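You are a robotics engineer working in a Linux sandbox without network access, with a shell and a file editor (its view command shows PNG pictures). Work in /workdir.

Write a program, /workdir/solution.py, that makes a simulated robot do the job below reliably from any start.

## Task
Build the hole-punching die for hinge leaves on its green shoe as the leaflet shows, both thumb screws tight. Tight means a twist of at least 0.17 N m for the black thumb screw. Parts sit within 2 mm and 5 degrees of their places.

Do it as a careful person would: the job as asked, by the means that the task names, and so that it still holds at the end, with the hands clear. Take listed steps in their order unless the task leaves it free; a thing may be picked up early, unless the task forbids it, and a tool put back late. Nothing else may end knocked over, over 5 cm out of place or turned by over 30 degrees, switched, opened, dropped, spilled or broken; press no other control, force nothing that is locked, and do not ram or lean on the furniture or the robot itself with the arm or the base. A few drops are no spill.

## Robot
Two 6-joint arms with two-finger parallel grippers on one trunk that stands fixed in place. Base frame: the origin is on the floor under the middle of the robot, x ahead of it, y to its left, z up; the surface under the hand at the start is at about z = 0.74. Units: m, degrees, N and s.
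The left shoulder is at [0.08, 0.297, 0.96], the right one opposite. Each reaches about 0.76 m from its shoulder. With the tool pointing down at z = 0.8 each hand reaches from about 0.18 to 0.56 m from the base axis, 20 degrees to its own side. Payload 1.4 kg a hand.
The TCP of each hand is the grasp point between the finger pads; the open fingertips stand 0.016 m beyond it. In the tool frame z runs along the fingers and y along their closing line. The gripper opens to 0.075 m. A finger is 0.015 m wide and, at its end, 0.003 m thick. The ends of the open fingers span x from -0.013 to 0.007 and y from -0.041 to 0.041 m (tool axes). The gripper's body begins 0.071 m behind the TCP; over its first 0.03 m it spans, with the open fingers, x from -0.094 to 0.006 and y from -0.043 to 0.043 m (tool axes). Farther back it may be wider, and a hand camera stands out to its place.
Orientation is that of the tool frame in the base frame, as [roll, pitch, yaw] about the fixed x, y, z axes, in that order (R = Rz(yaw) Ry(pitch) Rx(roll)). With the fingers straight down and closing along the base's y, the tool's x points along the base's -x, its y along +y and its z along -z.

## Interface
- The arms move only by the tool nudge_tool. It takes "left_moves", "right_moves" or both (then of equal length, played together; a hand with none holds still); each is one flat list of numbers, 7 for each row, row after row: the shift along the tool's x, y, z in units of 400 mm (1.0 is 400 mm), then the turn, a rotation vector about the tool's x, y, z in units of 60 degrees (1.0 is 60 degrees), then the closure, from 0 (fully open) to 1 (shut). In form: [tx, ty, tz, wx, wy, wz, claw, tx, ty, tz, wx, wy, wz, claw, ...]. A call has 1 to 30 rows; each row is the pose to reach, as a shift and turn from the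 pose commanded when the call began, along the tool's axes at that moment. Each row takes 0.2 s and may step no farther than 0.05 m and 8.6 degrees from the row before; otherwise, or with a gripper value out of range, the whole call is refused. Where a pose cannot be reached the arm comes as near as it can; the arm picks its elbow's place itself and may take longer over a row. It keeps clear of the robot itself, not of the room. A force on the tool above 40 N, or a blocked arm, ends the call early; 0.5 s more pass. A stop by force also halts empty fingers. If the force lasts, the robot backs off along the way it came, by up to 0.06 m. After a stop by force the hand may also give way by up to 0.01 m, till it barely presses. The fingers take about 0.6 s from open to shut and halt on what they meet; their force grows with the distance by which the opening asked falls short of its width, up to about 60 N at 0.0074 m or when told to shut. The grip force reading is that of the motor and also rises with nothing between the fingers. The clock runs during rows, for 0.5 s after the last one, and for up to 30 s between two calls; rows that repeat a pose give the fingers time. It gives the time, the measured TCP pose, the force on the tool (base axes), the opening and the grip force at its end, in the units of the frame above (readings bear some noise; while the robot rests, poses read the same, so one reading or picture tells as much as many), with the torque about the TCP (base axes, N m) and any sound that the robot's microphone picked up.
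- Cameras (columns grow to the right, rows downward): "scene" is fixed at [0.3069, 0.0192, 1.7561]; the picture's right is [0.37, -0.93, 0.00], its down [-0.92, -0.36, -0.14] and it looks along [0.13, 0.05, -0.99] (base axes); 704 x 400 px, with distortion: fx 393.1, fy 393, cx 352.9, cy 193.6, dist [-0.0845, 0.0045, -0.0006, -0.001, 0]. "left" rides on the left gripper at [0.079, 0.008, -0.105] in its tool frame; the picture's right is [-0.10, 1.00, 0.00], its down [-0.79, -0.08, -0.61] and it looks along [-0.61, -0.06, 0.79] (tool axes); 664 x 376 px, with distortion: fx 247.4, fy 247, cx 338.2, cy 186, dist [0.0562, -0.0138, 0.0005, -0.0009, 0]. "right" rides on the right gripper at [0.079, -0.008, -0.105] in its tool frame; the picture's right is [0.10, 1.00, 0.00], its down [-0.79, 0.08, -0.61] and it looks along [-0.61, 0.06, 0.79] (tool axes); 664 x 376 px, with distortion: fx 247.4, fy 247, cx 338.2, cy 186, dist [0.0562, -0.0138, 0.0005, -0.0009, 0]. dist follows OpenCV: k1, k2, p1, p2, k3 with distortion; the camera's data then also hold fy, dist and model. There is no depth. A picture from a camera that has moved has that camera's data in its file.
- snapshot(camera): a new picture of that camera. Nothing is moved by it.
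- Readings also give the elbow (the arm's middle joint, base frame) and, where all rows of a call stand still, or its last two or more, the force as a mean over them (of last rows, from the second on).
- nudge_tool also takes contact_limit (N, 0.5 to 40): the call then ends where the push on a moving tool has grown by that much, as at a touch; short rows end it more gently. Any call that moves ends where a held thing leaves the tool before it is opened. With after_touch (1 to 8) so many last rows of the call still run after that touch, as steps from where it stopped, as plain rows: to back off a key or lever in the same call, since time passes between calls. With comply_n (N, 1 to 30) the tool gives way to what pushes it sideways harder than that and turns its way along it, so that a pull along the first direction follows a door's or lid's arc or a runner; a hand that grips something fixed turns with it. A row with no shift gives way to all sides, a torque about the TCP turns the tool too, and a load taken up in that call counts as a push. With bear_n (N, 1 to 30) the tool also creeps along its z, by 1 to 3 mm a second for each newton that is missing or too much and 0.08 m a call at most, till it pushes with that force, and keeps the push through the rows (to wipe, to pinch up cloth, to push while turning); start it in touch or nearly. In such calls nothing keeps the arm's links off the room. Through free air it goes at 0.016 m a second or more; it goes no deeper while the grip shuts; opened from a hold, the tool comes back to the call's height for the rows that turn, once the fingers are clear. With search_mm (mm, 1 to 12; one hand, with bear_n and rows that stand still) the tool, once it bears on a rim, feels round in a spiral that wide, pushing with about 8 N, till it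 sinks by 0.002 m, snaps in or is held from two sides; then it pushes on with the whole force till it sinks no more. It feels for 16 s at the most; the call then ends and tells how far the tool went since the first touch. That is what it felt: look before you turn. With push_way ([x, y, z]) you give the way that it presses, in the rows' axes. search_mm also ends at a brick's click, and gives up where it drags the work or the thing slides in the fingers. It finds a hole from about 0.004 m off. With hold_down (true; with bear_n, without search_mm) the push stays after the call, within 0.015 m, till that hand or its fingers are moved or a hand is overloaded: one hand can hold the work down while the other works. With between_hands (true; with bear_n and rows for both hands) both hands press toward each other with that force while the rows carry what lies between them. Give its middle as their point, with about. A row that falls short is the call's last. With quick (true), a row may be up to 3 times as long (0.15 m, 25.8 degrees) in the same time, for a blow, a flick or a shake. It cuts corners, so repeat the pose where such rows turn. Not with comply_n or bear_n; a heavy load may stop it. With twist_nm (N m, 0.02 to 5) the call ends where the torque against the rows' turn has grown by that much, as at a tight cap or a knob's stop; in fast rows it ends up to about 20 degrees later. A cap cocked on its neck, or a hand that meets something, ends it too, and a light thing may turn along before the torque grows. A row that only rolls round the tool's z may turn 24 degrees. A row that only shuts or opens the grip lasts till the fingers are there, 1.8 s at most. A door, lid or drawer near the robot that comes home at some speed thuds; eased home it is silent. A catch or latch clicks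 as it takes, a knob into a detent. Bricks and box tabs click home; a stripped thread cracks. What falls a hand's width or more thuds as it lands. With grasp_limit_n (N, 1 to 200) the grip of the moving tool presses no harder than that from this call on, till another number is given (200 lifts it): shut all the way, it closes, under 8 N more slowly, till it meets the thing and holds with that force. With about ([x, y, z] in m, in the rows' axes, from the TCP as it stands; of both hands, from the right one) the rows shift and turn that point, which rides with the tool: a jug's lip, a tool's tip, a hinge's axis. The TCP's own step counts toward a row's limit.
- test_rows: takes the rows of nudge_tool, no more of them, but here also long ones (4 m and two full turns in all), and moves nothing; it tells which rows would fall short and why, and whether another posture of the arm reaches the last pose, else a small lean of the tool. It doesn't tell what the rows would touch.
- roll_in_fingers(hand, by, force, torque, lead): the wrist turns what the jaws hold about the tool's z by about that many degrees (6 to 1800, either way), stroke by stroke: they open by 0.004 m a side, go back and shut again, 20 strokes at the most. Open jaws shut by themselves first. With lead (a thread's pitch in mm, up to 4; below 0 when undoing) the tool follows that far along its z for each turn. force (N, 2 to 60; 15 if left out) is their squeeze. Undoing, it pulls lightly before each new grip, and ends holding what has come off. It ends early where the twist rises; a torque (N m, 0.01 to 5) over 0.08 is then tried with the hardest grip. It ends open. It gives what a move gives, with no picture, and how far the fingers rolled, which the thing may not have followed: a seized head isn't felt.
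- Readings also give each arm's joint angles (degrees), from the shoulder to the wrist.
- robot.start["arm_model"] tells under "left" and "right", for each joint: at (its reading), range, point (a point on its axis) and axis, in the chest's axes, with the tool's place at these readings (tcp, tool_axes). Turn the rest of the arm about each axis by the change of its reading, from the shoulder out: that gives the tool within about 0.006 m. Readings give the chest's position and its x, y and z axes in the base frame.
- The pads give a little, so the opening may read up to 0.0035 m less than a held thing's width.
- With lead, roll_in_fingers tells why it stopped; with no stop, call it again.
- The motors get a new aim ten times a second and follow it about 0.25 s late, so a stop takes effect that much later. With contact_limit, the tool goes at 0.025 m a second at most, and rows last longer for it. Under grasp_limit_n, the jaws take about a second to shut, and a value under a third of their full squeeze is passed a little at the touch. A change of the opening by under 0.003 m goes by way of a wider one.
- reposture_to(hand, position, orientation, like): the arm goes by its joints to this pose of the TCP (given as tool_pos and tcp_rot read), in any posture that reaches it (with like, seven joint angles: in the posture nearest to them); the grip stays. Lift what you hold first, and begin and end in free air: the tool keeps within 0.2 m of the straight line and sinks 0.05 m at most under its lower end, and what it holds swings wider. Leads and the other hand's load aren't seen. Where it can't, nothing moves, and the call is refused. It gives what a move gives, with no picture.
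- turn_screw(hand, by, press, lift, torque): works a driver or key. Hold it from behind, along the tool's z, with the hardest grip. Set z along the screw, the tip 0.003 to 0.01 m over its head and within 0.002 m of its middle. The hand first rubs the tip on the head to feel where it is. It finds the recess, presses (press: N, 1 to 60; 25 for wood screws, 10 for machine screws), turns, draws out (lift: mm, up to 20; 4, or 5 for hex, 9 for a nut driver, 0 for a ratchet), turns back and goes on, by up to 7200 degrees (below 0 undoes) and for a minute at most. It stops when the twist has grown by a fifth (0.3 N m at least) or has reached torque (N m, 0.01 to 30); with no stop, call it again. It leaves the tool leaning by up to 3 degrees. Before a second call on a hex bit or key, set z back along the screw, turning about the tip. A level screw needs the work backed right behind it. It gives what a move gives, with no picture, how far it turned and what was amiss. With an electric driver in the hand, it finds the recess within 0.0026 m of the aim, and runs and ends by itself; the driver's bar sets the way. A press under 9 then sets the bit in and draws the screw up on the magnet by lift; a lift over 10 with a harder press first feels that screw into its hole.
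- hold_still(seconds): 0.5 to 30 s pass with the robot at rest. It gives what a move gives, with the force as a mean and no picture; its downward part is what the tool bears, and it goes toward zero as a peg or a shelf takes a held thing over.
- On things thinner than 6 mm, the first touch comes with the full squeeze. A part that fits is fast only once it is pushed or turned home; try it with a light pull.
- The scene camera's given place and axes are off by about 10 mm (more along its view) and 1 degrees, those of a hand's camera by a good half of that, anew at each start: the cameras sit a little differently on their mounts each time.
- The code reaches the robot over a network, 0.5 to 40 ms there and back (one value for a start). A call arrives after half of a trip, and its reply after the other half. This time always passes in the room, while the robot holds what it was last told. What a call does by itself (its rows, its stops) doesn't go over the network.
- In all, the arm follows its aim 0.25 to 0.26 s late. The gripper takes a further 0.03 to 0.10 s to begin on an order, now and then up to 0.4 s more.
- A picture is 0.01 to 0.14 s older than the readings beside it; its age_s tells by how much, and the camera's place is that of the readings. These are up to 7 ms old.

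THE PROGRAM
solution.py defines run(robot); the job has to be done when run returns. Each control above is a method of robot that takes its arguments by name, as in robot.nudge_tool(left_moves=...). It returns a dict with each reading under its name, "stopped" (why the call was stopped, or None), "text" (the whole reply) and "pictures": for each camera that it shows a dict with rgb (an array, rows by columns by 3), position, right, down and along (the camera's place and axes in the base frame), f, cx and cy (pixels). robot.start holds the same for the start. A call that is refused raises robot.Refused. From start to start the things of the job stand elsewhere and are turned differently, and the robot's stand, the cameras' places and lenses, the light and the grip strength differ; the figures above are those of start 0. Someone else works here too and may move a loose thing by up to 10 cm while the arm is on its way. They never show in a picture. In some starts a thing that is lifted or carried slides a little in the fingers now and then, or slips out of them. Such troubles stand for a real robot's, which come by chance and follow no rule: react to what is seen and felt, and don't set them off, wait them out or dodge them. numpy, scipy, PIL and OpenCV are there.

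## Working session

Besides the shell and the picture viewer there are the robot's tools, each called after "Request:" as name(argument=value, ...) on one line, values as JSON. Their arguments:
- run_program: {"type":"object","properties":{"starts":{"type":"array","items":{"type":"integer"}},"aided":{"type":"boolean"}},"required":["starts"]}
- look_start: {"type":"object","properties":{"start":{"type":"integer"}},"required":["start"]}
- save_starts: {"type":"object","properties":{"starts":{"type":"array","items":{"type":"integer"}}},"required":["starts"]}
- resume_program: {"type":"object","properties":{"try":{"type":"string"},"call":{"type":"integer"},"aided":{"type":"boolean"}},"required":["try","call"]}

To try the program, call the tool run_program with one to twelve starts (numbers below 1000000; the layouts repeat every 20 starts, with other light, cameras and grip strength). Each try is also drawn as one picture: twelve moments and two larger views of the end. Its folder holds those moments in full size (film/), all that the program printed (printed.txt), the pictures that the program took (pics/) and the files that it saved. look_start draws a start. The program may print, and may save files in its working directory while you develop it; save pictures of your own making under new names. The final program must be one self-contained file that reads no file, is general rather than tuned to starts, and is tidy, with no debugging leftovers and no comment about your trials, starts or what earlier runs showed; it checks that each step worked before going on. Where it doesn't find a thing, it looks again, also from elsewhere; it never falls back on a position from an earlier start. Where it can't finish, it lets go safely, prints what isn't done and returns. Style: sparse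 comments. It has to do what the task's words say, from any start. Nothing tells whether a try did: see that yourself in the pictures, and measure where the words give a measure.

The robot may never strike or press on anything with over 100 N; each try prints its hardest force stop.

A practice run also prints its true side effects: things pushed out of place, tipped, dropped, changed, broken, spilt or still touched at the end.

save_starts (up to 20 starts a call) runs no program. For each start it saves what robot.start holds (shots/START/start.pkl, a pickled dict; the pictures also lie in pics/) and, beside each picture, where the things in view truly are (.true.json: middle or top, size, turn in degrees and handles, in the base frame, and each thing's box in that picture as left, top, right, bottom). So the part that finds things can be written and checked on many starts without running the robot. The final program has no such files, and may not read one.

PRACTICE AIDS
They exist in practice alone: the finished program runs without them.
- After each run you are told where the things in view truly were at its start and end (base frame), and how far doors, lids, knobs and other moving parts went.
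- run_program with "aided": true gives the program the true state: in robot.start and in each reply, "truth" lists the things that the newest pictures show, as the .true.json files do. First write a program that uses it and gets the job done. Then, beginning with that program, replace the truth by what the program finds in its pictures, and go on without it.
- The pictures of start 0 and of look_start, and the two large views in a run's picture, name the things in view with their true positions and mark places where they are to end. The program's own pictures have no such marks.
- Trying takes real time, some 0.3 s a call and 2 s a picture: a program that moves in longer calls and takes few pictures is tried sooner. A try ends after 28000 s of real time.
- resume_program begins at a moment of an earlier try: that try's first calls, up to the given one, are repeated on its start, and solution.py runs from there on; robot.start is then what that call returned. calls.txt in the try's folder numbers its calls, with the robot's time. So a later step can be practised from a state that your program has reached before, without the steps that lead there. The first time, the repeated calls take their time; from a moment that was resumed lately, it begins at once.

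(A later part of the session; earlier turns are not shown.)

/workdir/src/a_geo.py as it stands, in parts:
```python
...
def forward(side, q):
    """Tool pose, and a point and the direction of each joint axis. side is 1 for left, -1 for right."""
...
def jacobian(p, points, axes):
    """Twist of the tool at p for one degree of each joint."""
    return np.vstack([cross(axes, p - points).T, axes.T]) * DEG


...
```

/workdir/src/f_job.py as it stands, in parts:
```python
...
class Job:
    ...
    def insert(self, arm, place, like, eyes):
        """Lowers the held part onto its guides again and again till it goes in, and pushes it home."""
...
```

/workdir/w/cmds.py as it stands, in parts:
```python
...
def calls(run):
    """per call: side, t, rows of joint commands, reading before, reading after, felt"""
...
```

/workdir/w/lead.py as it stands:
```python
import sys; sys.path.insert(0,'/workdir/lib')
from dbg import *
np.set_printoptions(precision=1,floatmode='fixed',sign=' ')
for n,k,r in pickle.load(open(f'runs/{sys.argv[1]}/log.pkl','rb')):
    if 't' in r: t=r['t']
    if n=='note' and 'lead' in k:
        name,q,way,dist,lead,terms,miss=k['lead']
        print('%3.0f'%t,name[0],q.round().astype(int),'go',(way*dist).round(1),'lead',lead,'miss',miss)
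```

```bash
cd /workdir; cat > w/land.py <<'EOF'
import sys; sys.path.insert(0,'/workdir/w')
from cmds import *
np.set_printoptions(formatter={'float':lambda x:'%5.2f'%x})
for c in calls(sys.argv[1]):
    if float(sys.argv[2])<=c['t']<=float(sys.argv[3]) and 9<=len(c['c'])<=13 and (c['c'][-1]==c['c'][-3]).all() :
        side=c['side']; tip,_,pts,ax=forward(side,c['q']); J=jacobian(tip,pts,ax)*1000
        print('%4.0f'%c['t'],'q',c['q'].round(),'lead',c['c'][-1]-c['q'],'travel',c['c'][-1]-c['c'][-8],'Fz',c['f'][2])
print('Jx',J[0],'Jy',J[1],'Jz',J[2])
EOF
python w/land.py 023_start7 96 121;  python w/land.py 023_start7 163 187; python w/land.py 023_start1 305 345; python w/lead.py 023_start7 | grep ' l ' | head -24 | cut -c1-170
```

```text
  97 q [28.00 51.00 74.00 48.00 88.00  4.00] lead [ 0.43  1.51  0.69 -1.11  0.48  0.36] travel [ 1.58  4.19  2.74 -3.71  3.01  2.72] Fz 2.94
  99 q [28.00 51.00 74.00 49.00 87.00  4.00] lead [ 0.49  1.84  0.18 -0.93  0.74  0.51] travel [ 1.58  4.19  2.74 -3.71  3.01  2.72] Fz 3.3
 105 q [28.00 52.00 71.00 50.00 87.00  3.00] lead [ 0.56  1.36  1.04 -1.25  0.82  0.70] travel [ 1.58  4.21  2.74 -3.69  3.02  2.72] Fz 3.16
 107 q [28.00 52.00 72.00 50.00 88.00  3.00] lead [ 0.63  1.54  0.63 -1.03  0.60  0.69] travel [ 1.58  4.20  2.74 -3.70  3.01  2.72] Fz 4.36
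 112 q [29.00 51.00 74.00 48.00 88.00  4.00] lead [ 0.50  2.03 -0.25 -0.63  0.66  0.47] travel [ 1.58  4.20  2.74 -3.70  3.01  2.72] Fz 3.3
 115 q [28.00 52.00 72.00 49.00 88.00  3.00] lead [ 0.61  1.48  0.68 -1.12  0.52  0.58] travel [ 1.58  4.20  2.74 -3.70  3.02  2.72] Fz 3.27
 120 q [29.00 51.00 74.00 48.00 88.00  4.00] lead [ 0.29  1.45  0.59 -0.93  0.31  0.23] travel [ 1.58  4.19  2.74 -3.71  3.01  2.72] Fz 1.71
Jx [-3.93 -2.55 -5.09 -3.72  1.42 -0.33] Jy [-6.78  1.41  2.81  2.06  2.53 -0.69] Jz [-0.00 -7.49 -3.91  0.21 -0.16  0.03]
 164 q [37.00 55.00 66.00 43.00 87.00  2.00] lead [ 0.53  1.45  0.89 -0.98  0.81  0.66] travel [ 1.39  4.16  2.64 -3.59  3.05  2.62] Fz 1.49
 170 q [38.00 54.00 67.00 42.00 87.00  2.00] lead [ 0.48  1.68  0.42 -0.88  0.60  0.45] travel [ 1.39  4.15  2.64 -3.61  3.05  2.62] Fz 1.75
 175 q [38.00 55.00 66.00 43.00 87.00  2.00] lead [ 0.47  1.67  0.47 -1.35  0.73  0.28] travel [ 1.39  4.16  2.64 -3.60  3.05  2.62] Fz 4.52
 178 q [38.00 55.00 65.00 43.00 86.00  2.00] lead [ 0.52  1.54  0.68 -0.92  0.91  0.63] travel [ 1.39  4.16  2.64 -3.59  3.06  2.62] Fz 2.26
 180 q [38.00 55.00 66.00 43.00 87.00  2.00] lead [ 0.54  1.47  0.67 -0.95  0.71  0.56] travel [ 1.39  4.16  2.64 -3.60  3.05  2.62] Fz 1.98
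 186 q [38.00 55.00 67.00 42.00 87.00  2.00] lead [ 0.46  1.76  0.18 -0.53  0.54  0.45] travel [ 1.39  4.16  2.64 -3.60  3.05  2.62] Fz 2.81
Jx [-5.49 -2.28 -4.40 -3.35  1.81 -0.46] Jy [-6.83  1.76  3.39  2.58  2.26 -0.62] Jz [-0.00 -8.41 -4.65 -0.45 -0.18  0.05]
 307 q [27.00 64.00 47.00 60.00 91.00  8.00] lead [ 0.60  1.05  2.13 -1.91  0.85  0.87] travel [ 1.18  4.21  2.00 -3.57  3.23  2.61] Fz 3.67
 309 q [27.00 64.00 48.00 61.00 91.00  9.00] lead [ 0.43  1.31  1.57 -2.53  0.96  0.50] travel [ 1.18  4.20  1.10 -3.57  3.23  2.61] Fz 5.48
 312 q [27.00 64.00 46.00 61.00 91.00  8.00] lead [ 0.26  1.82  0.61 -1.39  1.14  0.62] travel [ 1.18  4.22  1.10 -3.54  3.24  2.61] Fz 5.34
 314 q [27.00 64.00 46.00 61.00 91.00  8.00] lead [ 0.17  1.55  1.10 -1.34  0.82  0.43] travel [ 1.18  4.22  1.10 -3.54  3.24  2.61] Fz 5.1
 316 q [27.00 64.00 48.00 61.00 91.00  8.00] lead [ 0.24  1.73  0.59 -2.03  1.11  0.60] travel [ 1.18  4.21  1.10 -3.56  3.24  2.61] Fz 4.23
 318 q [27.00 65.00 45.00 63.00 91.00  8.00] lead [ 0.24  1.47  1.07 -2.45  1.11  0.40] travel [ 1.18  4.23  1.10 -3.53  3.25  2.61] Fz 3.23
 321 q [27.00 66.00 44.00 63.00 91.00  8.00] lead [ 0.42  1.65  0.69 -1.78  1.00  0.77] travel [ 1.18  4.23  1.10 -3.52  3.25  2.61] Fz 2.57
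 323 q [27.00 65.00 44.00 62.00 91.00  8.00] lead [ 0.46  1.46  1.22 -1.44  0.72  0.60] travel [ 1.18  4.23  1.10 -3.53  3.25  2.61] Fz 4.73
 326 q [27.00 64.00 47.00 61.00 91.00  8.00] lead [ 0.36  1.59  0.79 -2.15  1.03  0.60] travel [ 1.18  4.21  1.10 -3.55  3.24  2.61] Fz 4.62
 328 q [27.00 65.00 45.00 62.00 91.00  8.00] lead [ 0.25  1.45  1.00 -2.23  1.02  0.69] travel [ 1.18  4.23  1.10 -3.53  3.25  2.61] Fz 3.94
 330 q [27.00 66.00 44.00 63.00 91.00  8.00] lead [ 0.32  1.44  1.03 -2.06  1.10  0.36] travel [ 1.18  4.23  1.10 -3.52  3.25  2.61] Fz 4.2
 335 q [27.00 65.00 45.00 61.00 91.00  8.00] lead [ 0.42  1.67  0.57 -0.84  0.59  0.69] travel [ 1.18  4.23  1.10 -3.52  3.25  2.61] Fz 3.92
 338 q [27.00 64.00 48.00 60.00 91.00  8.00] lead [ 0.45  1.64  0.65 -0.80  0.49  0.62] travel [ 1.18  4.21  1.10 -3.55  3.24  2.61] Fz 3.27
 343 q [27.00 63.00 49.00 59.00 91.00  9.00] lead [ 0.44  1.86 -0.11 -0.29  0.72  0.56] travel [ 1.18  4.21  2.90 -3.54  3.24  2.61] Fz 1.67
Jx [-4.02 -2.52 -4.36 -3.79  1.33 -0.24] Jy [-7.73  1.29  2.23  1.94  2.58 -0.73] Jz [-0.00 -8.36 -4.24  0.12 -0.05  0.00]
  5 l [-15  10 104  78  92 -10] go [ 7.9  8.0  1.2  1.4  1.6  0.8] lead [ 0.5  0.9  0.6  0.6  0.9  0.5] miss [ 0.1 -0.3 -0.1 -0.1  0.2 -0.1]
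  8 l [-10  43  56  80  90 -10] go [  4.8  32.8 -47.2   1.9  -2.1  -0.7] lead [ 0.5  0.6 -0.1  0.3 -0.7 -0.6] miss [-0.0 -0.5  1.0 -0.3  0.0 -0.0]
 11 l [ 11  26  78  75  90  50] go [ 20.8 -16.8  22.3  -5.5   0.0  61.0] lead [ 0.5 -1.6  1.0 -0.7  0.3  0.8] miss [-0.0 -0.1  0.4  0.2  0.3  0.2]
 14 l [ 25  50  43  86  90   5] go [ 13.7  24.2 -35.3  11.6   0.5 -46.2] lead [ 0.3  1.9 -1.0  0.8  0.6 -1.0] miss [-0.2  1.1 -0.7  0.3 -0.2 -0.3]
 17 l [ 20  16  93  71  90 -40] go [ -4.7 -34.1  49.9 -15.2  -0.4 -44.5] lead [-0.7 -1.6  1.3 -1.1 -0.6 -1.1] miss [-0.3 -0.1  0.5 -0.4  0.1 -0.2]
 20 l [ 36  29  78  84  86  16] go [ 15.7  13.5 -15.2  13.6  -3.2  55.3] lead [ 0.5  1.1 -1.1  0.9 -0.6  0.7] miss [ 0.0  0.0 -0.5  0.3  0.1 -0.1]
 77 l [  9  46  79  48  88   4] go [ 32.2  45.7   2.5 -27.1  -2.0  16.8] lead [ 0.6  1.0  1.1 -0.8 -0.5  0.8] miss [ 0.1 -0.2  0.1  0.2  0.2  0.1]
 80 l [  9  48  81  44  88   4] go [ 0.5  1.1  1.1 -2.4  1.6  1.0] lead [ 0.5  1.2  1.0 -1.0  0.7  0.6] miss [ 0.1  0.0 -0.0 -0.1 -0.1 -0.2]
 86 l [ 29  51  70  53  87   3] go [20.0  6.5  1.5 -2.6 -0.5 -0.9] lead [ 0.2  1.4  0.2 -0.3 -0.4 -0.4] miss [-0.2  0.2 -0.8  0.6  0.3  0.5]
129 l [ 29  50  72  51  88   3] go [ 0.0 -2.6 -2.0  4.6  0.0  0.0] lead [-0.1 -1.6 -0.7  0.6  0.1 -0.1] miss [ 0.0  0.2  0.1 -0.1  0.1  0.0]
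134 l [  3  37  94  33  89   8] go [-25.6 -12.2  21.8 -17.7   1.7   4.9] lead [-0.3 -1.5  0.4 -0.6  0.6  0.8] miss [ 0.4  0.2 -0.5  0.2 -0.1  0.0]
137 l [  3  40  96  28  89   8] go [ 0.5  1.1  1.1 -2.5  1.5  1.0] lead [ 0.5  1.5  0.5 -0.6  0.6  0.6] miss [ 0.1  0.3 -0.3  0.1 -0.1 -0.2]
139 l [  3  41  95  29  89   8] go [ 0.5  1.1  1.1 -2.5  1.5  1.0] lead [ 0.6  1.2  0.8 -0.9  0.7  0.6] miss [ 0.2 -0.0  0.0 -0.2  0.0 -0.2]
154 l [ 38  57  58  52  87   1] go [34.7 20.6  1.8 -2.7 -1.9 -5.9] lead [ 0.3  1.3  0.9 -0.9 -0.3 -0.6] miss [-0.2 -0.1  0.1 -0.1  0.3  0.4]
194 l [ 37  54  65  45  87   1] go [ 0.0 -2.3 -2.1  4.5  0.0  0.0] lead [-0.0 -1.7 -0.8  0.7  0.1 -0.0] miss [-0.0  0.1 -0.0  0.1 -0.0 -0.0]
218 l [ 31  -5 140  10 111  34] go [ 55.3  -4.6  34.4 -65.2  23.2  43.2] lead [ 0.6 -1.0  0.7 -0.6  0.9  0.7] miss [ 0.2  0.3 -0.1  0.2  0.2 -0.1]
258 l [  35   18  127   31   87    0] go [  4.2  22.7 -13.5  20.3 -24.0 -34.1] lead [ 0.5  1.0 -0.9  0.5 -0.4 -0.6] miss [ 0.1  0.0 -0.2 -0.2  0.1  0.2]
261 l [  36   24  129   21   87    1] go [ 0.5  6.9  1.4 -3.6  1.1  1.0] lead [ 0.4  1.2  0.7 -1.0  0.7  0.4] miss [-0.0  0.2 -0.0 -0.2  0.0 -0.3]
268 l [ 34  59  54  62  87   3] go [-2.5 43.3  0.7 -0.9  0.0  1.6] lead [-0.6  1.6  0.2 -0.6  0.1  0.5] miss [-0.1  0.2 -0.6  0.2  0.0 -0.3]
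314 l [ 33  59  56  59  87   2] go [ 0.0 -1.3 -1.9  3.2  0.0  0.0] lead [-0.1 -1.5 -1.5  1.1  0.1 -0.0] miss [-0.1  0.2 -0.7  0.5 -0.0  0.0]
319 l [ 29  44  84  53  87  24] go [ -4.0 -14.2  27.6  -5.6   0.4  22.1] lead [-0.5 -1.4 -0.0 -0.3  0.7  0.6] miss [-0.0  0.2 -0.8  0.6 -0.0 -0.1]
322 l [ 29  49  86  47  88  24] go [ 0.5  1.1  1.1 -2.6  1.4  1.0] lead [ 0.5  1.4  0.6 -0.6  0.5  0.3] miss [ 0.0  0.1 -0.1  0.1 -0.2 -0.4]
329 l [ 34  59  55  68  87 -42] go [  4.9  15.9   0.8  -1.1  -0.5 -66.0] lead [ 0.5  1.8  0.2 -0.4 -0.5 -0.7] miss [ 0.1  0.4 -0.5  0.3  0.0  0.1]
363 l [ 34  61  53  69  88 -42] go [ 0.0 -1.3 -1.9  3.2  0.0  0.0] lead [-0.0 -1.3 -1.7  1.1 -0.0 -0.1] miss [ 0.0  0.3 -0.8  0.5 -0.1 -0.0]
```

```bash
cd /workdir; free -m; nproc; wc -l src/*.py lib/*.py; cat lib/build.py; cat lib/dbg.py; cat lib/ed.py; ls runs | tail -20
```

```text
               total        used        free      shared  buff/cache   available
Mem:            3984         340        3107          13         766        3644
Swap:              0           0           0
2
   362 src/a_geo.py
   352 src/b_see.py
   308 src/c_arm.py
   234 src/d_find.py
   246 src/e_plan.py
   662 src/f_job.py
     7 lib/build.py
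    27 lib/data.py
   146 lib/dbg.py
    36 lib/dev.py
    14 lib/ed.py
    34 lib/kin.py
    13 lib/plot.py
    51 lib/vis.py
  2492 total
import glob,os
def text(): return ''.join(open(f).read() for f in sorted(glob.glob('/workdir/src/[a-z]_*.py')))
def load():
    import types,sys
    m=types.ModuleType('main'); sys.modules['main']=m
    for f in sorted(glob.glob('/workdir/src/[a-z]_*.py')): exec(compile(open(f).read(),f,'exec'),m.__dict__)
    return m
import os; os.environ['OMP_NUM_THREADS']='1'; os.environ['OPENBLAS_NUM_THREADS']='1'
import pickle,time,numpy as np,cv2,build
cv2.setNumThreads(1)
M=build.load()
from main import *
np.set_printoptions(precision=3,suppress=True,linewidth=170)
NAMES={'guide pillar':'pillar','dowel':'dowel','red die spring':'spring','black die plate':'die plate','gold die bush':'bush','hole punch':'punch','silver punch plate':'punch plate','blue top plate':'top plate','black thumb screw':'screw'}
def grid(ims,n,name='/workdir/w/a.png',s=1):
    ims=[np.ascontiguousarray(i) for i in ims]
    ims=[np.dstack([i]*3) if i.ndim==2 else i for i in ims]
    h=max(i.shape[0] for i in ims); w=max(i.shape[1] for i in ims)
    ims=[np.pad(i,((0,h-i.shape[0]),(0,w-i.shape[1]),(0,0))) for i in ims]
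    while len(ims)%n: ims.append(np.zeros_like(ims[0]))
    g=np.vstack([np.hstack(ims[i:i+n]) for i in range(0,len(ims),n)])
    if s!=1: g=cv2.resize(g,None,fx=s,fy=s,interpolation=cv2.INTER_CUBIC if s>1 else cv2.INTER_AREA)
    cv2.imwrite(name,g[...,::-1])
def overlay(v,s=2,at=None,half=(80,60),dots=True,gain=1):
    im=cv2.resize(np.clip(v.rgb*float(gain),0,255).astype(np.uint8),None,fx=s,fy=s,interpolation=cv2.INTER_CUBIC)
    for o in getattr(v,'outlines',[]) if dots else []:
        v0=(v.p,v.R); 
        for u in (o.uv+o.shift@o.twist+.5)*s-.5: cv2.circle(im,(int(u[0]*16),int(u[1]*16)),10,(255,0,255) if o.fit>.2 else (255,255,0),-1,cv2.LINE_AA,4)
    if at is not None:
        u=(v.project(at) if len(at)==3 else np.array(at)); u=np.clip(u,half,v.size-half).astype(int)
        im=im[(u[1]-half[1])*s:(u[1]+half[1])*s,(u[0]-half[0])*s:(u[0]+half[0])*s]
    return im
class Log:
    def __init__(s,robot):
        s.r=robot; s.log=[('start',{},robot.start)]; s.start=robot.start; s.Refused=robot.Refused; s.truth=robot.start.get('truth')
    def __getattr__(s,n):
        if n.startswith('__'): raise AttributeError(n)
        def f(**k):
            r=getattr(s.r,n)(**k); s.log.append((n,k,r)); s.truth=r.get('truth') or s.truth; return r
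        return f
    def note(s,**k): s.log.append(('note',k,{}))
    def save(s): pickle.dump(s.log,open('log.pkl','wb'))
def seed(world,truth):
    pil=min([t['centre'] for t in truth if t['name']=='guide pillar'],key=lambda c:c[1]); sh=np.array([pil[0]-.03,pil[1]-.295,.762])
    shoe=world.add('shoe',sh,EYE,.01,.01)
    world.add('rack',sh+[-.02,.28,0],EYE,3,.3); world.add('tray',sh+[-.055,-.26,-.004],EYE,4,.3)
    for t in truth:
        k=NAMES.get(t['name'])
        if not k or t['tilt']>3: continue
        R=yawed(t['yaw']+90) if 'plate' in k else EYE
        world.add(k,np.array(t['centre'])-UP*SHAPES[k].height/2,R,.5,[.2,.2,.6] if t['tilt']==0 else 2)
    return shoe
import hashlib,traceback
Log.__getstate__=lambda s:{}
def key(r): return hashlib.md5(repr((round(r['t'],1),r['left_joint angles'],r['right_joint angles'])).encode()).hexdigest()[:10]
def checkpoint(robot,obj,label=''):
    r=robot.hold_still(seconds=.5); n=sum(x[0] not in('note','start') for x in robot.log)+getattr(robot,'base',0)
    pickle.dump((n,obj),open(f'ck_{n}.pkl','wb')); print(f'[checkpoint {label}: call {n} t={r["t"]} cpu={time.process_time():.0f}]')
def restore(robot):
    robot.base=0
    if robot.start['t']==0: return None
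    f='/workdir/runs/%s/ck_%s.pkl'%tuple(open('/workdir/resume.txt').read().split())
    robot.base,obj=pickle.load(open(f,'rb')); w=obj if isinstance(obj,World) else obj.world
    for a in w.arms: a.robot=robot; q=a.state.q; a.read(robot.start); print('resume diff',a.state.q-q)
    if hasattr(obj,'robot'): obj.robot=robot
    for b in w.bodies: b.shape=SHAPES[b.kind]
    return obj
def keep(robot,v,tag=''):
    robot.note(view=dict(tag=tag,rgb=v.rgb,p=v.p,R=v.R,focal=v.focal,centre=v.centre,dist=v.dist,side=v.arm.name,tool=v.arm.tool(v.state)[:2],
        bodies=[(b.kind,)+b.pose()[:2] for b in v.arm.world.bodies],dots=[(o.body.kind,o.fit,o.uv+o.shift@o.twist) for o in getattr(v,'outlines',[])]))
def kept(run):
    out=[]
    for n,k,r in pickle.load(open(f'/workdir/runs/{run}/log.pkl','rb')):
        if n=='note' and 'view' in k:
            v=View.__new__(View); v.__dict__.update(k['view']); v.size=np.array(v.rgb.shape[1::-1]); v.cache={}; out.append(v)
    return out
def show(v,s=2,at=None,half=(80,60),dots=True,gain=1):
    im=cv2.resize(np.clip(v.rgb*float(gain),0,255).astype(np.uint8),None,fx=s,fy=s,interpolation=cv2.INTER_CUBIC)
    for k,f,uv in v.dots if dots else []:
        for u in (uv+.5)*s-.5: cv2.circle(im,(int(u[0]*16),int(u[1]*16)),9,(255,0,255) if f>.2 else (255,255,0),-1,cv2.LINE_AA,4)
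    if at is not None:
        u=(v.project(np.array(at)) if len(at)==3 else np.array(at)); u=np.clip(u,half,v.size-half).astype(int)
        im=np.ascontiguousarray(im[(u[1]-half[1])*s:(u[1]+half[1])*s,(u[0]-half[0])*s:(u[0]+half[0])*s])
    cv2.putText(im,v.tag,(3,14),0,.45,(255,255,0),1,cv2.LINE_AA)
    return im

class Quiet:
    """send prints to out.txt so that the tool reply stays short"""
    def __enter__(s):
        import sys; s.old=sys.stdout; sys.stdout=open('out.txt','w',buffering=1)
    def __exit__(s,*a):
        import sys; sys.stdout.close(); sys.stdout=s.old

def replay_survey(run):
    log=pickle.load(open(f'/workdir/runs/{run}/log.pkl','rb'))
    class Rb: start=log[0][2]
    w=World(); A={n:Arm(Rb,w,n) for n in ('left','right')}; V={n:[] for n in A}
    for n,k,r in log[1:]:
        if n=='nudge_tool':
            for s in A:
                if s+'_moves' in k: A[s].read(r)
        if n=='snapshot' and k['camera'] in A and len(V[k['camera']])<6: V[k['camera']].append(View(r['pictures'][k['camera']],A[k['camera']]))
    T={}
    for n,k,r in log:
        for t in r.get('truth') or []: T[t['name'],tuple(np.round(t['centre'],2))]=t
    return w,V,list(T.values())
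def dev(*a): pass
M.dev=dev

STATE={'robot':None,'last':''}
def fmt(x):
    if isinstance(x,Body):
        return inhand(x) if x.holder else '%s %s lean %.1f'%(x.kind,x.p.round(4),lean(x.R[:,2]))
    if isinstance(x,np.ndarray): return np.array2string(x,precision=3 if abs(x).max()<1 and abs(x).max()>.3 and len(x)==3 and x[2]>.7 else 1,floatmode='fixed',sign=' ')
    if isinstance(x,(float,np.floating)): return '%.2f'%x
    if isinstance(x,list): return '['+' '.join(map(fmt,x))+']'
    return str(x)
def inhand(b):
    P=b.world.P[b.slot,b.slot]; return 'foot %s axis %s sd %s'%((b.p*1000).round(1),np.degrees(np.arctan2(-b.R[:2,2],-b.R[2,2])).round(1),np.sqrt(np.diag(P))[:3].round(4)*1000)
def now(robot): return next(r['t'] for n,k,r in robot.log[::-1] if 't' in r)
def dev(what,*a):
    robot=STATE['robot']
    if robot is None: return
    if what=='print':
        STATE['last']=' '.join(map(fmt,a)); print('%4.0f'%now(robot),STATE['last'])
    elif what=='views':
        for v in a[0]: keep(robot,v,'%d %s t%.0f'%(sum(n=='note' and 'view' in k for n,k,r in robot.log),v.arm.name[0],now(robot)))
        if a[1]: dev('print','   look',[v.shares.get(a[1],-1.) for v in a[0]],a[1])
    elif what=='checkpoint': checkpoint(robot,*a)
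    else: robot.note(**{what:a})
M.dev=dev
def slim(r): return {k:v for k,v in r.items() if k!='pictures'}
Log.save=lambda s: pickle.dump([(n,k,slim(r)) for n,k,r in s.log],open('log.pkl','wb'))
def dev_run(robot,after=None):
    robot=Log(robot); STATE['robot']=robot
    with Quiet():
        try:
            job=restore(robot) or Job(robot)
            (after or Job.build)(job)
        except Exception: traceback.print_exc(file=sys.stdout)
        print('END t=%.0f cpu=%.0f'%(now(robot),time.process_time()))
    robot.save()
import sys
def dev_run(robot):
    robot=Log(robot); STATE['robot']=robot; t0=time.time()
    with Quiet():
        try: M.run(robot)
        except Exception: traceback.print_exc(file=sys.stdout)
        print('END t=%.0f cpu=%.0f real=%.0f'%(now(robot),time.process_time(),time.time()-t0))
    robot.save()
def checkpoint(robot,obj,label=''):
    n=sum(x[0] not in('note','start') for x in robot.log)
    pickle.dump((n,obj),open(f'ck_{n}.pkl','wb')); print(f'[checkpoint {label}: call {n} t={now(robot)} cpu={time.process_time():.0f}]')
import re
def sub(f,a,b,n=1):
    f='/workdir/src/'+f; s=open(f).read(); assert s.count(a)>=1,(f,a); assert n==0 or s.count(a)==1,('many',a); open(f,'w').write(s.replace(a,b))
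def redef(f,name,text,cls=None):
    """replace the def/class `name` (method if cls given) by text; text='' deletes"""
    f='/workdir/src/'+f; L=open(f).read().split('\n'); ind='    ' if cls else ''
    start=next(i for i,l in enumerate(L) if re.match(r'class %s\b'%cls,l)) if cls else 0
    i=next(i for i in range(start,len(L)) if re.match(ind+r'(def|class) %s\b'%name,L[i]))
    j=i+1
    while j<len(L) and (not L[j].strip() or L[j].startswith(ind+' ')): j+=1
    k=j
    while not L[k-1].strip(): k-=1
    new=text.strip('\n').split('\n') if text else []
    open(f,'w').write('\n'.join(L[:i]+new+(L[k:] if text else L[j:])))
017_start25
017_start29
017_start31
017_start33
017_start36
017_start38
017_start39
018_start0
019_start0
019_start5
020_start5
021_start5
022_start4
022_start5
023_start1
023_start13
023_start18
023_start19
023_start4
023_start7
```

```bash
cd /workdir; cat src/a_geo.py
```

```text
"""Builds the hole-punching die: dowels, die plate, bushes, pillars, springs, punch plate, punches, top plate, screws.

One Kalman filter holds the errors of both arms and the poses of all things. It is fed by fitting the things'
edges to the pictures of the hand cameras. Lengths are in m, joint angles in degrees.
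"""
import cv2
import numpy as np
from scipy.spatial import ConvexHull
from scipy.spatial.transform import Rotation

MM = 1e-3
DEG = np.pi / 180
EYE = np.eye(3)
UP = EYE[2]
TABLE = 0.74
norm = np.linalg.norm


# ---------------------------------------------------------------- geometry

def skew(v):
    return np.array([[0, -v[2], v[1]], [v[2], 0, -v[0]], [-v[1], v[0], 0]])


def cross(a, b):
    return np.stack([a[..., 1] * b[..., 2] - a[..., 2] * b[..., 1], a[..., 2] * b[..., 0] - a[..., 0] * b[..., 2],
                     a[..., 0] * b[..., 1] - a[..., 1] * b[..., 0]], -1)


def unit(v):
    return v / (norm(v, axis=-1, keepdims=True) + 1e-12)


def rot(v):
    return cv2.Rodrigues(np.asarray(v, float))[0]


def apply(R, v):
    return (R @ np.asarray(v)[..., None])[..., 0]


def rotvec(R):
    return Rotation.from_matrix(R).as_rotvec()


def turned(axis, degrees):
    """Turns about the x, y or z axis (0, 1, 2) by one angle or by a stack of them."""
    a = np.asarray(degrees)[..., None, None] * DEG
    K = skew(EYE[axis])
    return EYE + np.sin(a) * K + (1 - np.cos(a)) * (K @ K)


def yawed(degrees):
    return turned(2, degrees)


def bearing(v):
    return np.arctan2(v[..., 1], v[..., 0]) / DEG


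def lean(v):
    """The angle between a direction and straight up."""
    return np.arccos(np.clip(v[..., 2], -1, 1)) / DEG


def wrap(angle, period=360):
    return (angle + period / 2) % period - period / 2


def swing(a, b):
    """The shortest rotation vector that turns direction a into b."""
    axis = cross(a, b)
    return unit(axis) * np.arctan2(norm(axis), a @ b)


def lever(r):
    """Carries a twist (shift, turn) over to the point that lies r farther on."""
    A = np.eye(6)
    A[:3, 3:] = -skew(r)
    return A


def twice(R):
    return np.kron(np.eye(2), R)


def tool_axes(heading, tilt):
    """Fingers down, then swung by tilt toward heading; they close on a level line."""
    return yawed(heading) @ turned(1, -tilt) @ np.diag([-1., 1, -1])


# ---------------------------------------------------------------- kinematics

JOINT_LOW = np.array([-148, -88, 24, -88, 2, -118.])
JOINT_HIGH = np.array([173, 118, 175, 88, 178, 118.])
LINK_MASS = np.array([1.47, .98, .47, .4, .7])


def forward(side, q):
    """Tool pose, and a point and the direction of each joint axis. side is 1 for left, -1 for right."""
    points = np.array([[.06, 0, .96], [.08, 0, .96], [.08, 0, 1.224], [.02, 0, 1.469], [.02, 0, 1.543],
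                       [.02, 0, 1.543], [.064, -.1663 * side, 1.543]]) + [0, .3 * side, 0]
    axes = np.array([[0, 0, -side], [0, 1, 0], [0, 1, 0], [0, 1, 0], [-side, 0, 0], [0, 1, 0.]])
    R, p = EYE, np.zeros(3)
    for i in range(6):
        r = rot(axes[i] * q[i] * DEG)
        points[i], axes[i], p, R = R @ points[i] + p, R @ axes[i], p + R @ (points[i] - r @ points[i]), R @ r
    return R @ points[6] + p, R @ np.array([[1, 0, 0], [0, 0, -side], [0, side, 0]]), points[:6], axes


def inverse(side, p, R):
    """Joint angles for a tool pose, or for a stack of poses; nan where it is out of reach."""
    x, z = R[..., 0], R[..., 2]
    wrist = p - .044 * x - .1663 * z - [.06, .3 * side, .96]
    a = np.arctan2(wrist[..., 1], wrist[..., 0])
    out = np.stack([np.cos(a), np.sin(a), 0 * a], -1)
    pitch = np.arctan2((z * out).sum(-1), z[..., 2]) % (2 * np.pi)
    r = (wrist * out).sum(-1) - .02 - .074 * np.sin(pitch)
    h = wrist[..., 2] - .074 * np.cos(pitch)
    upper, fore = .264, np.hypot(.06, .245)
    c = (r * r + h * h - upper ** 2 - fore ** 2) / (2 * upper * fore)
    bend = np.where(abs(c) <= 1, np.arccos(np.clip(c, -1, 1)), np.nan)
    q2 = np.arctan2(r, h) - np.arctan2(fore * np.sin(bend), upper + fore * np.cos(bend))
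    q3 = bend + np.arctan2(.06, .245)
    q5 = np.arccos(np.clip(-side * cross(out, z)[..., 2], -1, 1))
    x0 = np.cos(pitch)[..., None] * out - np.sin(pitch)[..., None] * UP
    q6 = np.arctan2((cross(x0, x) * z).sum(-1), (x0 * x).sum(-1))
    return np.stack([-side * a, q2, q3, pitch - q2 - q3, q5, -side * q6], -1) / DEG


def joint_room(q):
    """Degrees left to the nearest joint limit."""
    return np.nan_to_num(np.minimum(q - JOINT_LOW, JOINT_HIGH - q).min(-1), nan=-99)


def jacobian(p, points, axes):
    """Twist of the tool at p for one degree of each joint."""
    return np.vstack([cross(axes, p - points).T, axes.T]) * DEG


def gravity_torque(R, points, axes):
    centres = np.vstack([(points[1:4] + points[2:5]) / 2, points[4] + np.outer([.02, .08], R[:, 2])])
    moments = cross(centres[None] - points[:, None], np.outer(LINK_MASS, -9.8 * UP)[None])
    return np.triu((moments * axes[:, None]).sum(-1), -1).sum(1)


# ---------------------------------------------------------------- shapes

def segment(a, b, step):
    a, b = np.array(a, float), np.array(b, float)
    n = max(1, round(norm(b - a) / step))
    return np.c_[a + np.outer((np.arange(n) + .5) / n, b - a), np.tile((b - a) / n, (n, 1))]


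def circle(x, y, z, r, n):
    a = (np.arange(n) + .5) * 2 * np.pi / n
    c, s = r * np.cos(a), r * np.sin(a)
    return np.c_[x + c, y + s, z + 0 * a, -s * 2 * np.pi / n, c * 2 * np.pi / n, 0 * a]


def rectangle(hx, hy, z, step, y=0):
    c = [(hx, y - hy, z), (hx, y + hy, z), (-hx, y + hy, z), (-hx, y - hy, z)]
    return np.vstack([segment(c[i - 1], c[i], step) for i in range(4)])


def corners(xs, ys, zs):
    return np.array([[x, y, z] for x in xs for y in ys for z in zs], float)


class Solid:
    """A convex piece, from its corners in mm."""

    def __init__(self, points):
        self.points = np.array(points, float) * MM
        planes = np.unique(ConvexHull(self.points).equations.round(5), axis=0)
        self.normals, self.offsets = planes[:, :3], planes[:, 3]
        self.centre = self.points.mean(0)
        self.radius = norm(self.points - self.centre, axis=1).max()

    def distance(self, X):
        return (X @ self.normals.T + self.offsets).max(-1)

    def hides(self, eye, X, margin):
        rays = X - eye
        hidden = norm(cross(unit(rays), self.centre - eye), axis=1) < self.radius + 2 * abs(margin)
        if hidden.any():
            slope = rays[hidden] @ self.normals.T + 1e-12
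            t = (margin - self.offsets - self.normals @ eye) / slope
            enter = np.where(slope < 0, t, 0).max(1).clip(0)
            hidden[hidden] = enter < np.where(slope > 0, t, 1).min(1).clip(None, 1)
        return hidden


def block(hx, hy, z0, z1, y=0):
    return Solid(corners((-hx, hx), (y - hy, y + hy), (z0, z1)))


class Shape:
    """Solids, and edges given as rows of a point and a step along the edge, in mm."""
    round = False

    def __init__(self, solids, edges, holes=(), mass=0.):
        self.solids, self.mass = solids, mass
        rims = [circle(x, y, z, r, int(8 + 2 * r)) for x, y, z, r in holes]
        self.lines = np.vstack(list(edges) + rims) * MM
        self.is_hole = np.arange(len(self.lines)) >= sum(map(len, edges))
        self.points = points = np.vstack([s.points for s in solids])
        self.height = points[:, 2].max()
        self.centre = (points.min(0) + points.max(0)) / 2
        self.reach = norm(points - self.centre, axis=1).max()

    def edges(self, eye):
        return self.lines, self.is_hole

    def sketch(self, eyes):
        """A few edges for each of many eyes, which of them show, and the turn about z that they need."""
        thin = len(self.lines) // 60 + 1
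        lines, solid = self.lines[::thin] * np.repeat([1, thin], 3), self.solids[0]
        on_face = abs(lines[:, :3] @ solid.normals.T + solid.offsets) < 1e-5
        facing = eyes @ solid.normals.T + solid.offsets > 0
        return lines[None].astype(np.float32), (facing @ on_face.T) | ~on_face.any(1), np.zeros(len(eyes))

    def lowest(self, R):
        return (self.points @ R[..., 2, :, None]).min((-1, -2))

    def resting(self, R):
        """Where the origin lies when the middle is over a point on which the shape rests."""
        return -(R @ self.centre) * [1, 1, 0] - self.lowest(R)[..., None] * UP


class Plate(Shape):
    def __init__(self, width, length, height, holes, mass):
        hx, hy = width / 2, length / 2
        edges = [rectangle(hx, hy, height, 4), rectangle(hx, hy, 0, 6)]
        edges += [segment(c, c + UP * height, 4) for c in corners((-hx, hx), (-hy, hy), (0,))]
        rims = [(0, y, height, r) for at, r in holes for y in {at, -at}]
        super().__init__([block(hx, hy, 0, height)], edges, rims, mass)
        self.width, self.length = width * MM, length * MM


class Turned(Shape):
    """A part that is round about its z, from pieces (r0, z0, r1, z1) and the heights of its crisp rims."""
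    round = True

    def __init__(self, pieces, crisp, mass, bore=0):
        profile = np.array([(0, pieces[0][1])] + [p for piece in pieces for p in (piece[:2], piece[2:])] + [(0, pieces[-1][3])])
        profile = profile[np.r_[True, norm(np.diff(profile, axis=0), axis=1) > 0]]
        faces = unit(np.diff(profile, axis=0))[:, ::-1] * [1, -1]
        rims, sides = [], []
        for (r, z), before, after in zip(profile[1:-1], faces[:-1], faces[1:]):
            if before[0] * after[1] - before[1] * after[0] > 0:
                rims.append(circle(0, 0, z, r, int(8 + 2.5 * r)))
                sides += [np.r_[before, after, z in crisp]] * len(rims[-1])
        groups = np.split(np.array(pieces), [i + 1 for i in range(len(pieces) - 1) if pieces[i + 1][0] > pieces[i][2]])
        solids = [Solid(np.vstack([circle(0, 0, z, r, 12)[:, :3] for r, z in group.reshape(-1, 2)])) for group in groups]
        super().__init__(solids, rims, [(0, 0, pieces[-1][3], bore)] if bore else (), mass)
        self.sides = np.array(sides + [(0, 1, 0, 1, 1)] * (len(self.lines) - len(sides)))
        self.flanks = np.vstack([segment((r0, 0, z0), (r1, 0, z1), 1.8) for r0, z0, r1, z1 in pieces]) * MM
        self.pieces = np.array(pieces) * MM
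        self.radius = self.pieces[:, ::2].max()
        self.shaft = self.pieces[self.pieces[:, 1] < .015, ::2].max()
        self.even = self.shaft == self.radius
        self.lying = max(range(60, 91), key=lambda a: self.lowest(turned(1, a)) - (turned(1, a) @ self.centre)[2])
        self.sketches = np.array([self.outline_from(level) for level in np.arange(-82.5, 90, 15)], np.float32)

    def outline_from(self, elevation, count=28):
        eye = self.centre + .25 * np.array([np.cos(elevation * DEG), 0, np.sin(elevation * DEG)])
        lines = self.edges(eye)[0]
        lines = lines[~np.any([solid.hides(eye, lines[:, :3], -.2 * MM) for solid in self.solids], 0)]
        length = norm(cross(lines[:, 3:], unit(eye - self.centre)), axis=1)
        chosen = np.searchsorted(length.cumsum(), (np.arange(count) + .5) * length.sum() / count)
        return np.c_[lines[chosen, :3], lines[chosen, 3:] * (length.sum() / count / length[chosen])[:, None]]

    def sketch(self, eyes):
        level = (np.arcsin(unit(eyes - self.centre)[:, 2]) / DEG + 90) // 15
        return self.sketches[level.astype(int)], True, np.arctan2(eyes[:, 1], eyes[:, 0])

    def edges(self, eye):
        sight = eye - self.lines[:, :3]
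        sight = np.c_[(sight[:, :2] * unit(self.lines[:, :2])).sum(1), sight[:, 2]]
        first, second = ((sight * self.sides[:, k:k + 2]).sum(1) > 0 for k in (0, 2))
        shown = (first != second) | first & (self.sides[:, 4] > 0)
        lines = [self.lines[shown]]
        r, _, z, dr, _, dz = self.flanks.T
        opening = np.arccos(np.clip((r + dr / dz * (eye[2] - z)) / norm(eye[:2]), -1, 1))
        for sign in (1, -1):
            a = np.arctan2(eye[1], eye[0]) + sign * opening
            c, s = np.cos(a), np.sin(a)
            lines.append(np.c_[r * c, r * s, z, dr * c, dr * s, dz][abs(np.sin(opening)) > .3])
        lines = np.vstack(lines)
        return lines, np.r_[self.is_hole[shown], np.zeros(len(lines) - shown.sum(), bool)]


SHOE_TOP = 0.762
RACK_HOLES = [(0, -25, 4.6), (0, 25, 4.6), (0, 75, 4.6), (-52, -5, 4.6), (-52, 60, 4.6),
              (50, -80, 5), (50, -35, 5), (50, 15, 7), (50, 75, 7)]
SHAPES = {
    'shoe': Shape([block(40, 98, -22, 0), block(50, 125, -22, -17)]
                  + [Solid(block(7, 7, -17, -11).points / MM + c) for c in corners((-37, 37), (-112, 112), (0,))],
                  [rectangle(40, 98, 0, 6), rectangle(50, 125, -17, 8), rectangle(40, 98, -17, 10)],
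                  [(0, y, 0, r) for at, r in ((0, 2.65), (26, 2.65), (46, 3.9), (72, 5.95)) for y in {at, -at}]),
    'rack': Shape([block(76, 104, -22, 0)], [rectangle(76, 104, 0, 8)], [(x, y, 0, r) for x, y, r in RACK_HOLES[:5]]),
    'tray': Shape([block(117.5, 100, -18, -12), block(103, 5, -12, 0, 35), block(103, 5, -12, 0, -35)],
                  [rectangle(117.5, 100, -12, 10), rectangle(103, 5, 0, 10, 35), rectangle(103, 5, 0, 10, -35)]),
    'leaflet': Shape([Solid(np.vstack([corners((0, 280), (-212, 212), (0,)), corners((140,), (-212, 212), (263,))]))],
                     [segment((0, -212, 0), (0, 212, 0), 10)] + [segment((0, y, 0), (94, y, 176.6), 10) for y in (-212, 212)]),
    'dowel': Turned([(2.4, 0, 4, 1.6), (4, 1.6, 4, 34.4), (4, 34.4, 2.4, 36)], [], .014),
    'pillar': Turned([(4.3, 0, 6, 1.7), (6, 1.7, 6, 90.3), (6, 90.3, 4.3, 92)], [], .08),
    'bush': Turned([(6.3, 0, 7, .7), (7, .7, 7, 19)], [19], .02, 3),
    'spring': Turned([(10, .4, 11.3, 2.4), (11.3, 2.4, 11.3, 43.4), (11.3, 43.4, 10, 45.4)], [], .04),
    'punch': Turned([(2.5, 0, 2.5, 6), (2.5, 6, 4, 9.5), (4, 9.5, 4, 33), (6, 33, 6, 40.4), (6, 40.4, 5.4, 41)], [41], .018),
    'screw': Turned([(3, 0, 4, 1.2), (4, 1.2, 4, 20), (7, 20, 7, 29), (12.3, 29, 12.3, 38), (12.3, 38, 11.4, 39)], [20], .03),
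    'die plate': Plate(40, 114, 10, ((0, 7.2), (26, 7.2), (46, 4.2)), .3),
    'punch plate': Plate(42, 174, 10, ((0, 4.2), (26, 4.2), (46, 3.5), (72, 6.3)), .2),
    'top plate': Plate(42, 174, 15, ((46, 4.3), (72, 6.3)), .3),
}

# One finger in mm, y outward from its pad.
FINGER_OUTLINE = np.array([[-54.8, 2.3, -40], [-34.1, 1.1, -15], [-7, -.1, 16], [4.5, -.1, 16], [6, .2, 16],
                           [6, 2.7, 16], [5.6, 7.8, -10.5], [5.6, 22.1, -45]])
FINGER_SECTIONS = [corners((-7, 6), (0, 2.8), (16,)), corners((-30, 6), (0, 7.8), (-10.5,)),
                   corners((-84, 6), (0, 33), (-71,))]
PADS = np.array([0, 0, 10 * MM])
FINGER_SOLIDS = {sign: [Solid(np.vstack(FINGER_SECTIONS[i:i + 2]) * [1, sign, 1]) for i in (0, 1)] for sign in (1, -1)}


class Relief:
    """The height of the things over a patch of the table."""

    def __init__(self, bodies, centre=(.5, 0), half=(.45, .7), cell=3 * MM, floor=TABLE):
        self.cell, self.corner = cell, np.array(centre[:2]) - half
        self.size = (2 * np.array(half) / cell).astype(int)
        self.maps = {0: np.full(self.size, floor, np.float32)}
        for body in bodies:
            p, R, _ = body.pose()
            for solid in body.shape.solids:
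                self.add(solid, p, R)

    def cells(self, X):
        return ((X[..., :2] - self.corner) / self.cell + .5).astype(np.int32).clip(0, self.size - 1)

    def add(self, solid, p, R):
        cells = self.cells(solid.points @ R.T + p)
        (i0, j0), (i1, j1) = cells.min(0), cells.max(0) + 1
        x, y = np.ogrid[i0:i1, j0:j1]
        top, bottom = np.inf, -np.inf
        for n, d in zip(solid.normals @ R.T, solid.offsets):
            room = -d - n[0] * (x * self.cell + self.corner[0] - p[0]) - n[1] * (y * self.cell + self.corner[1] - p[1])
            if n[2] > -1e-6:
                top = np.minimum(top, room / max(n[2], 1e-6))
            else:
                bottom = np.maximum(bottom, room / n[2])
        patch = self.maps[0][i0:i1, j0:j1]
        patch[:] = np.where(top >= bottom, np.maximum(patch, top + p[2]), patch)

    def height(self, X, margin=0):
        """The greatest height within margin of each point."""
        k = round(margin / self.cell)
        if k not in self.maps:
            self.maps[k] = cv2.dilate(self.maps[0], cv2.getStructuringElement(cv2.MORPH_ELLIPSE, (2 * k + 1,) * 2))
        cells = self.cells(X)
        return self.maps[k][cells[..., 0], cells[..., 1]]
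```

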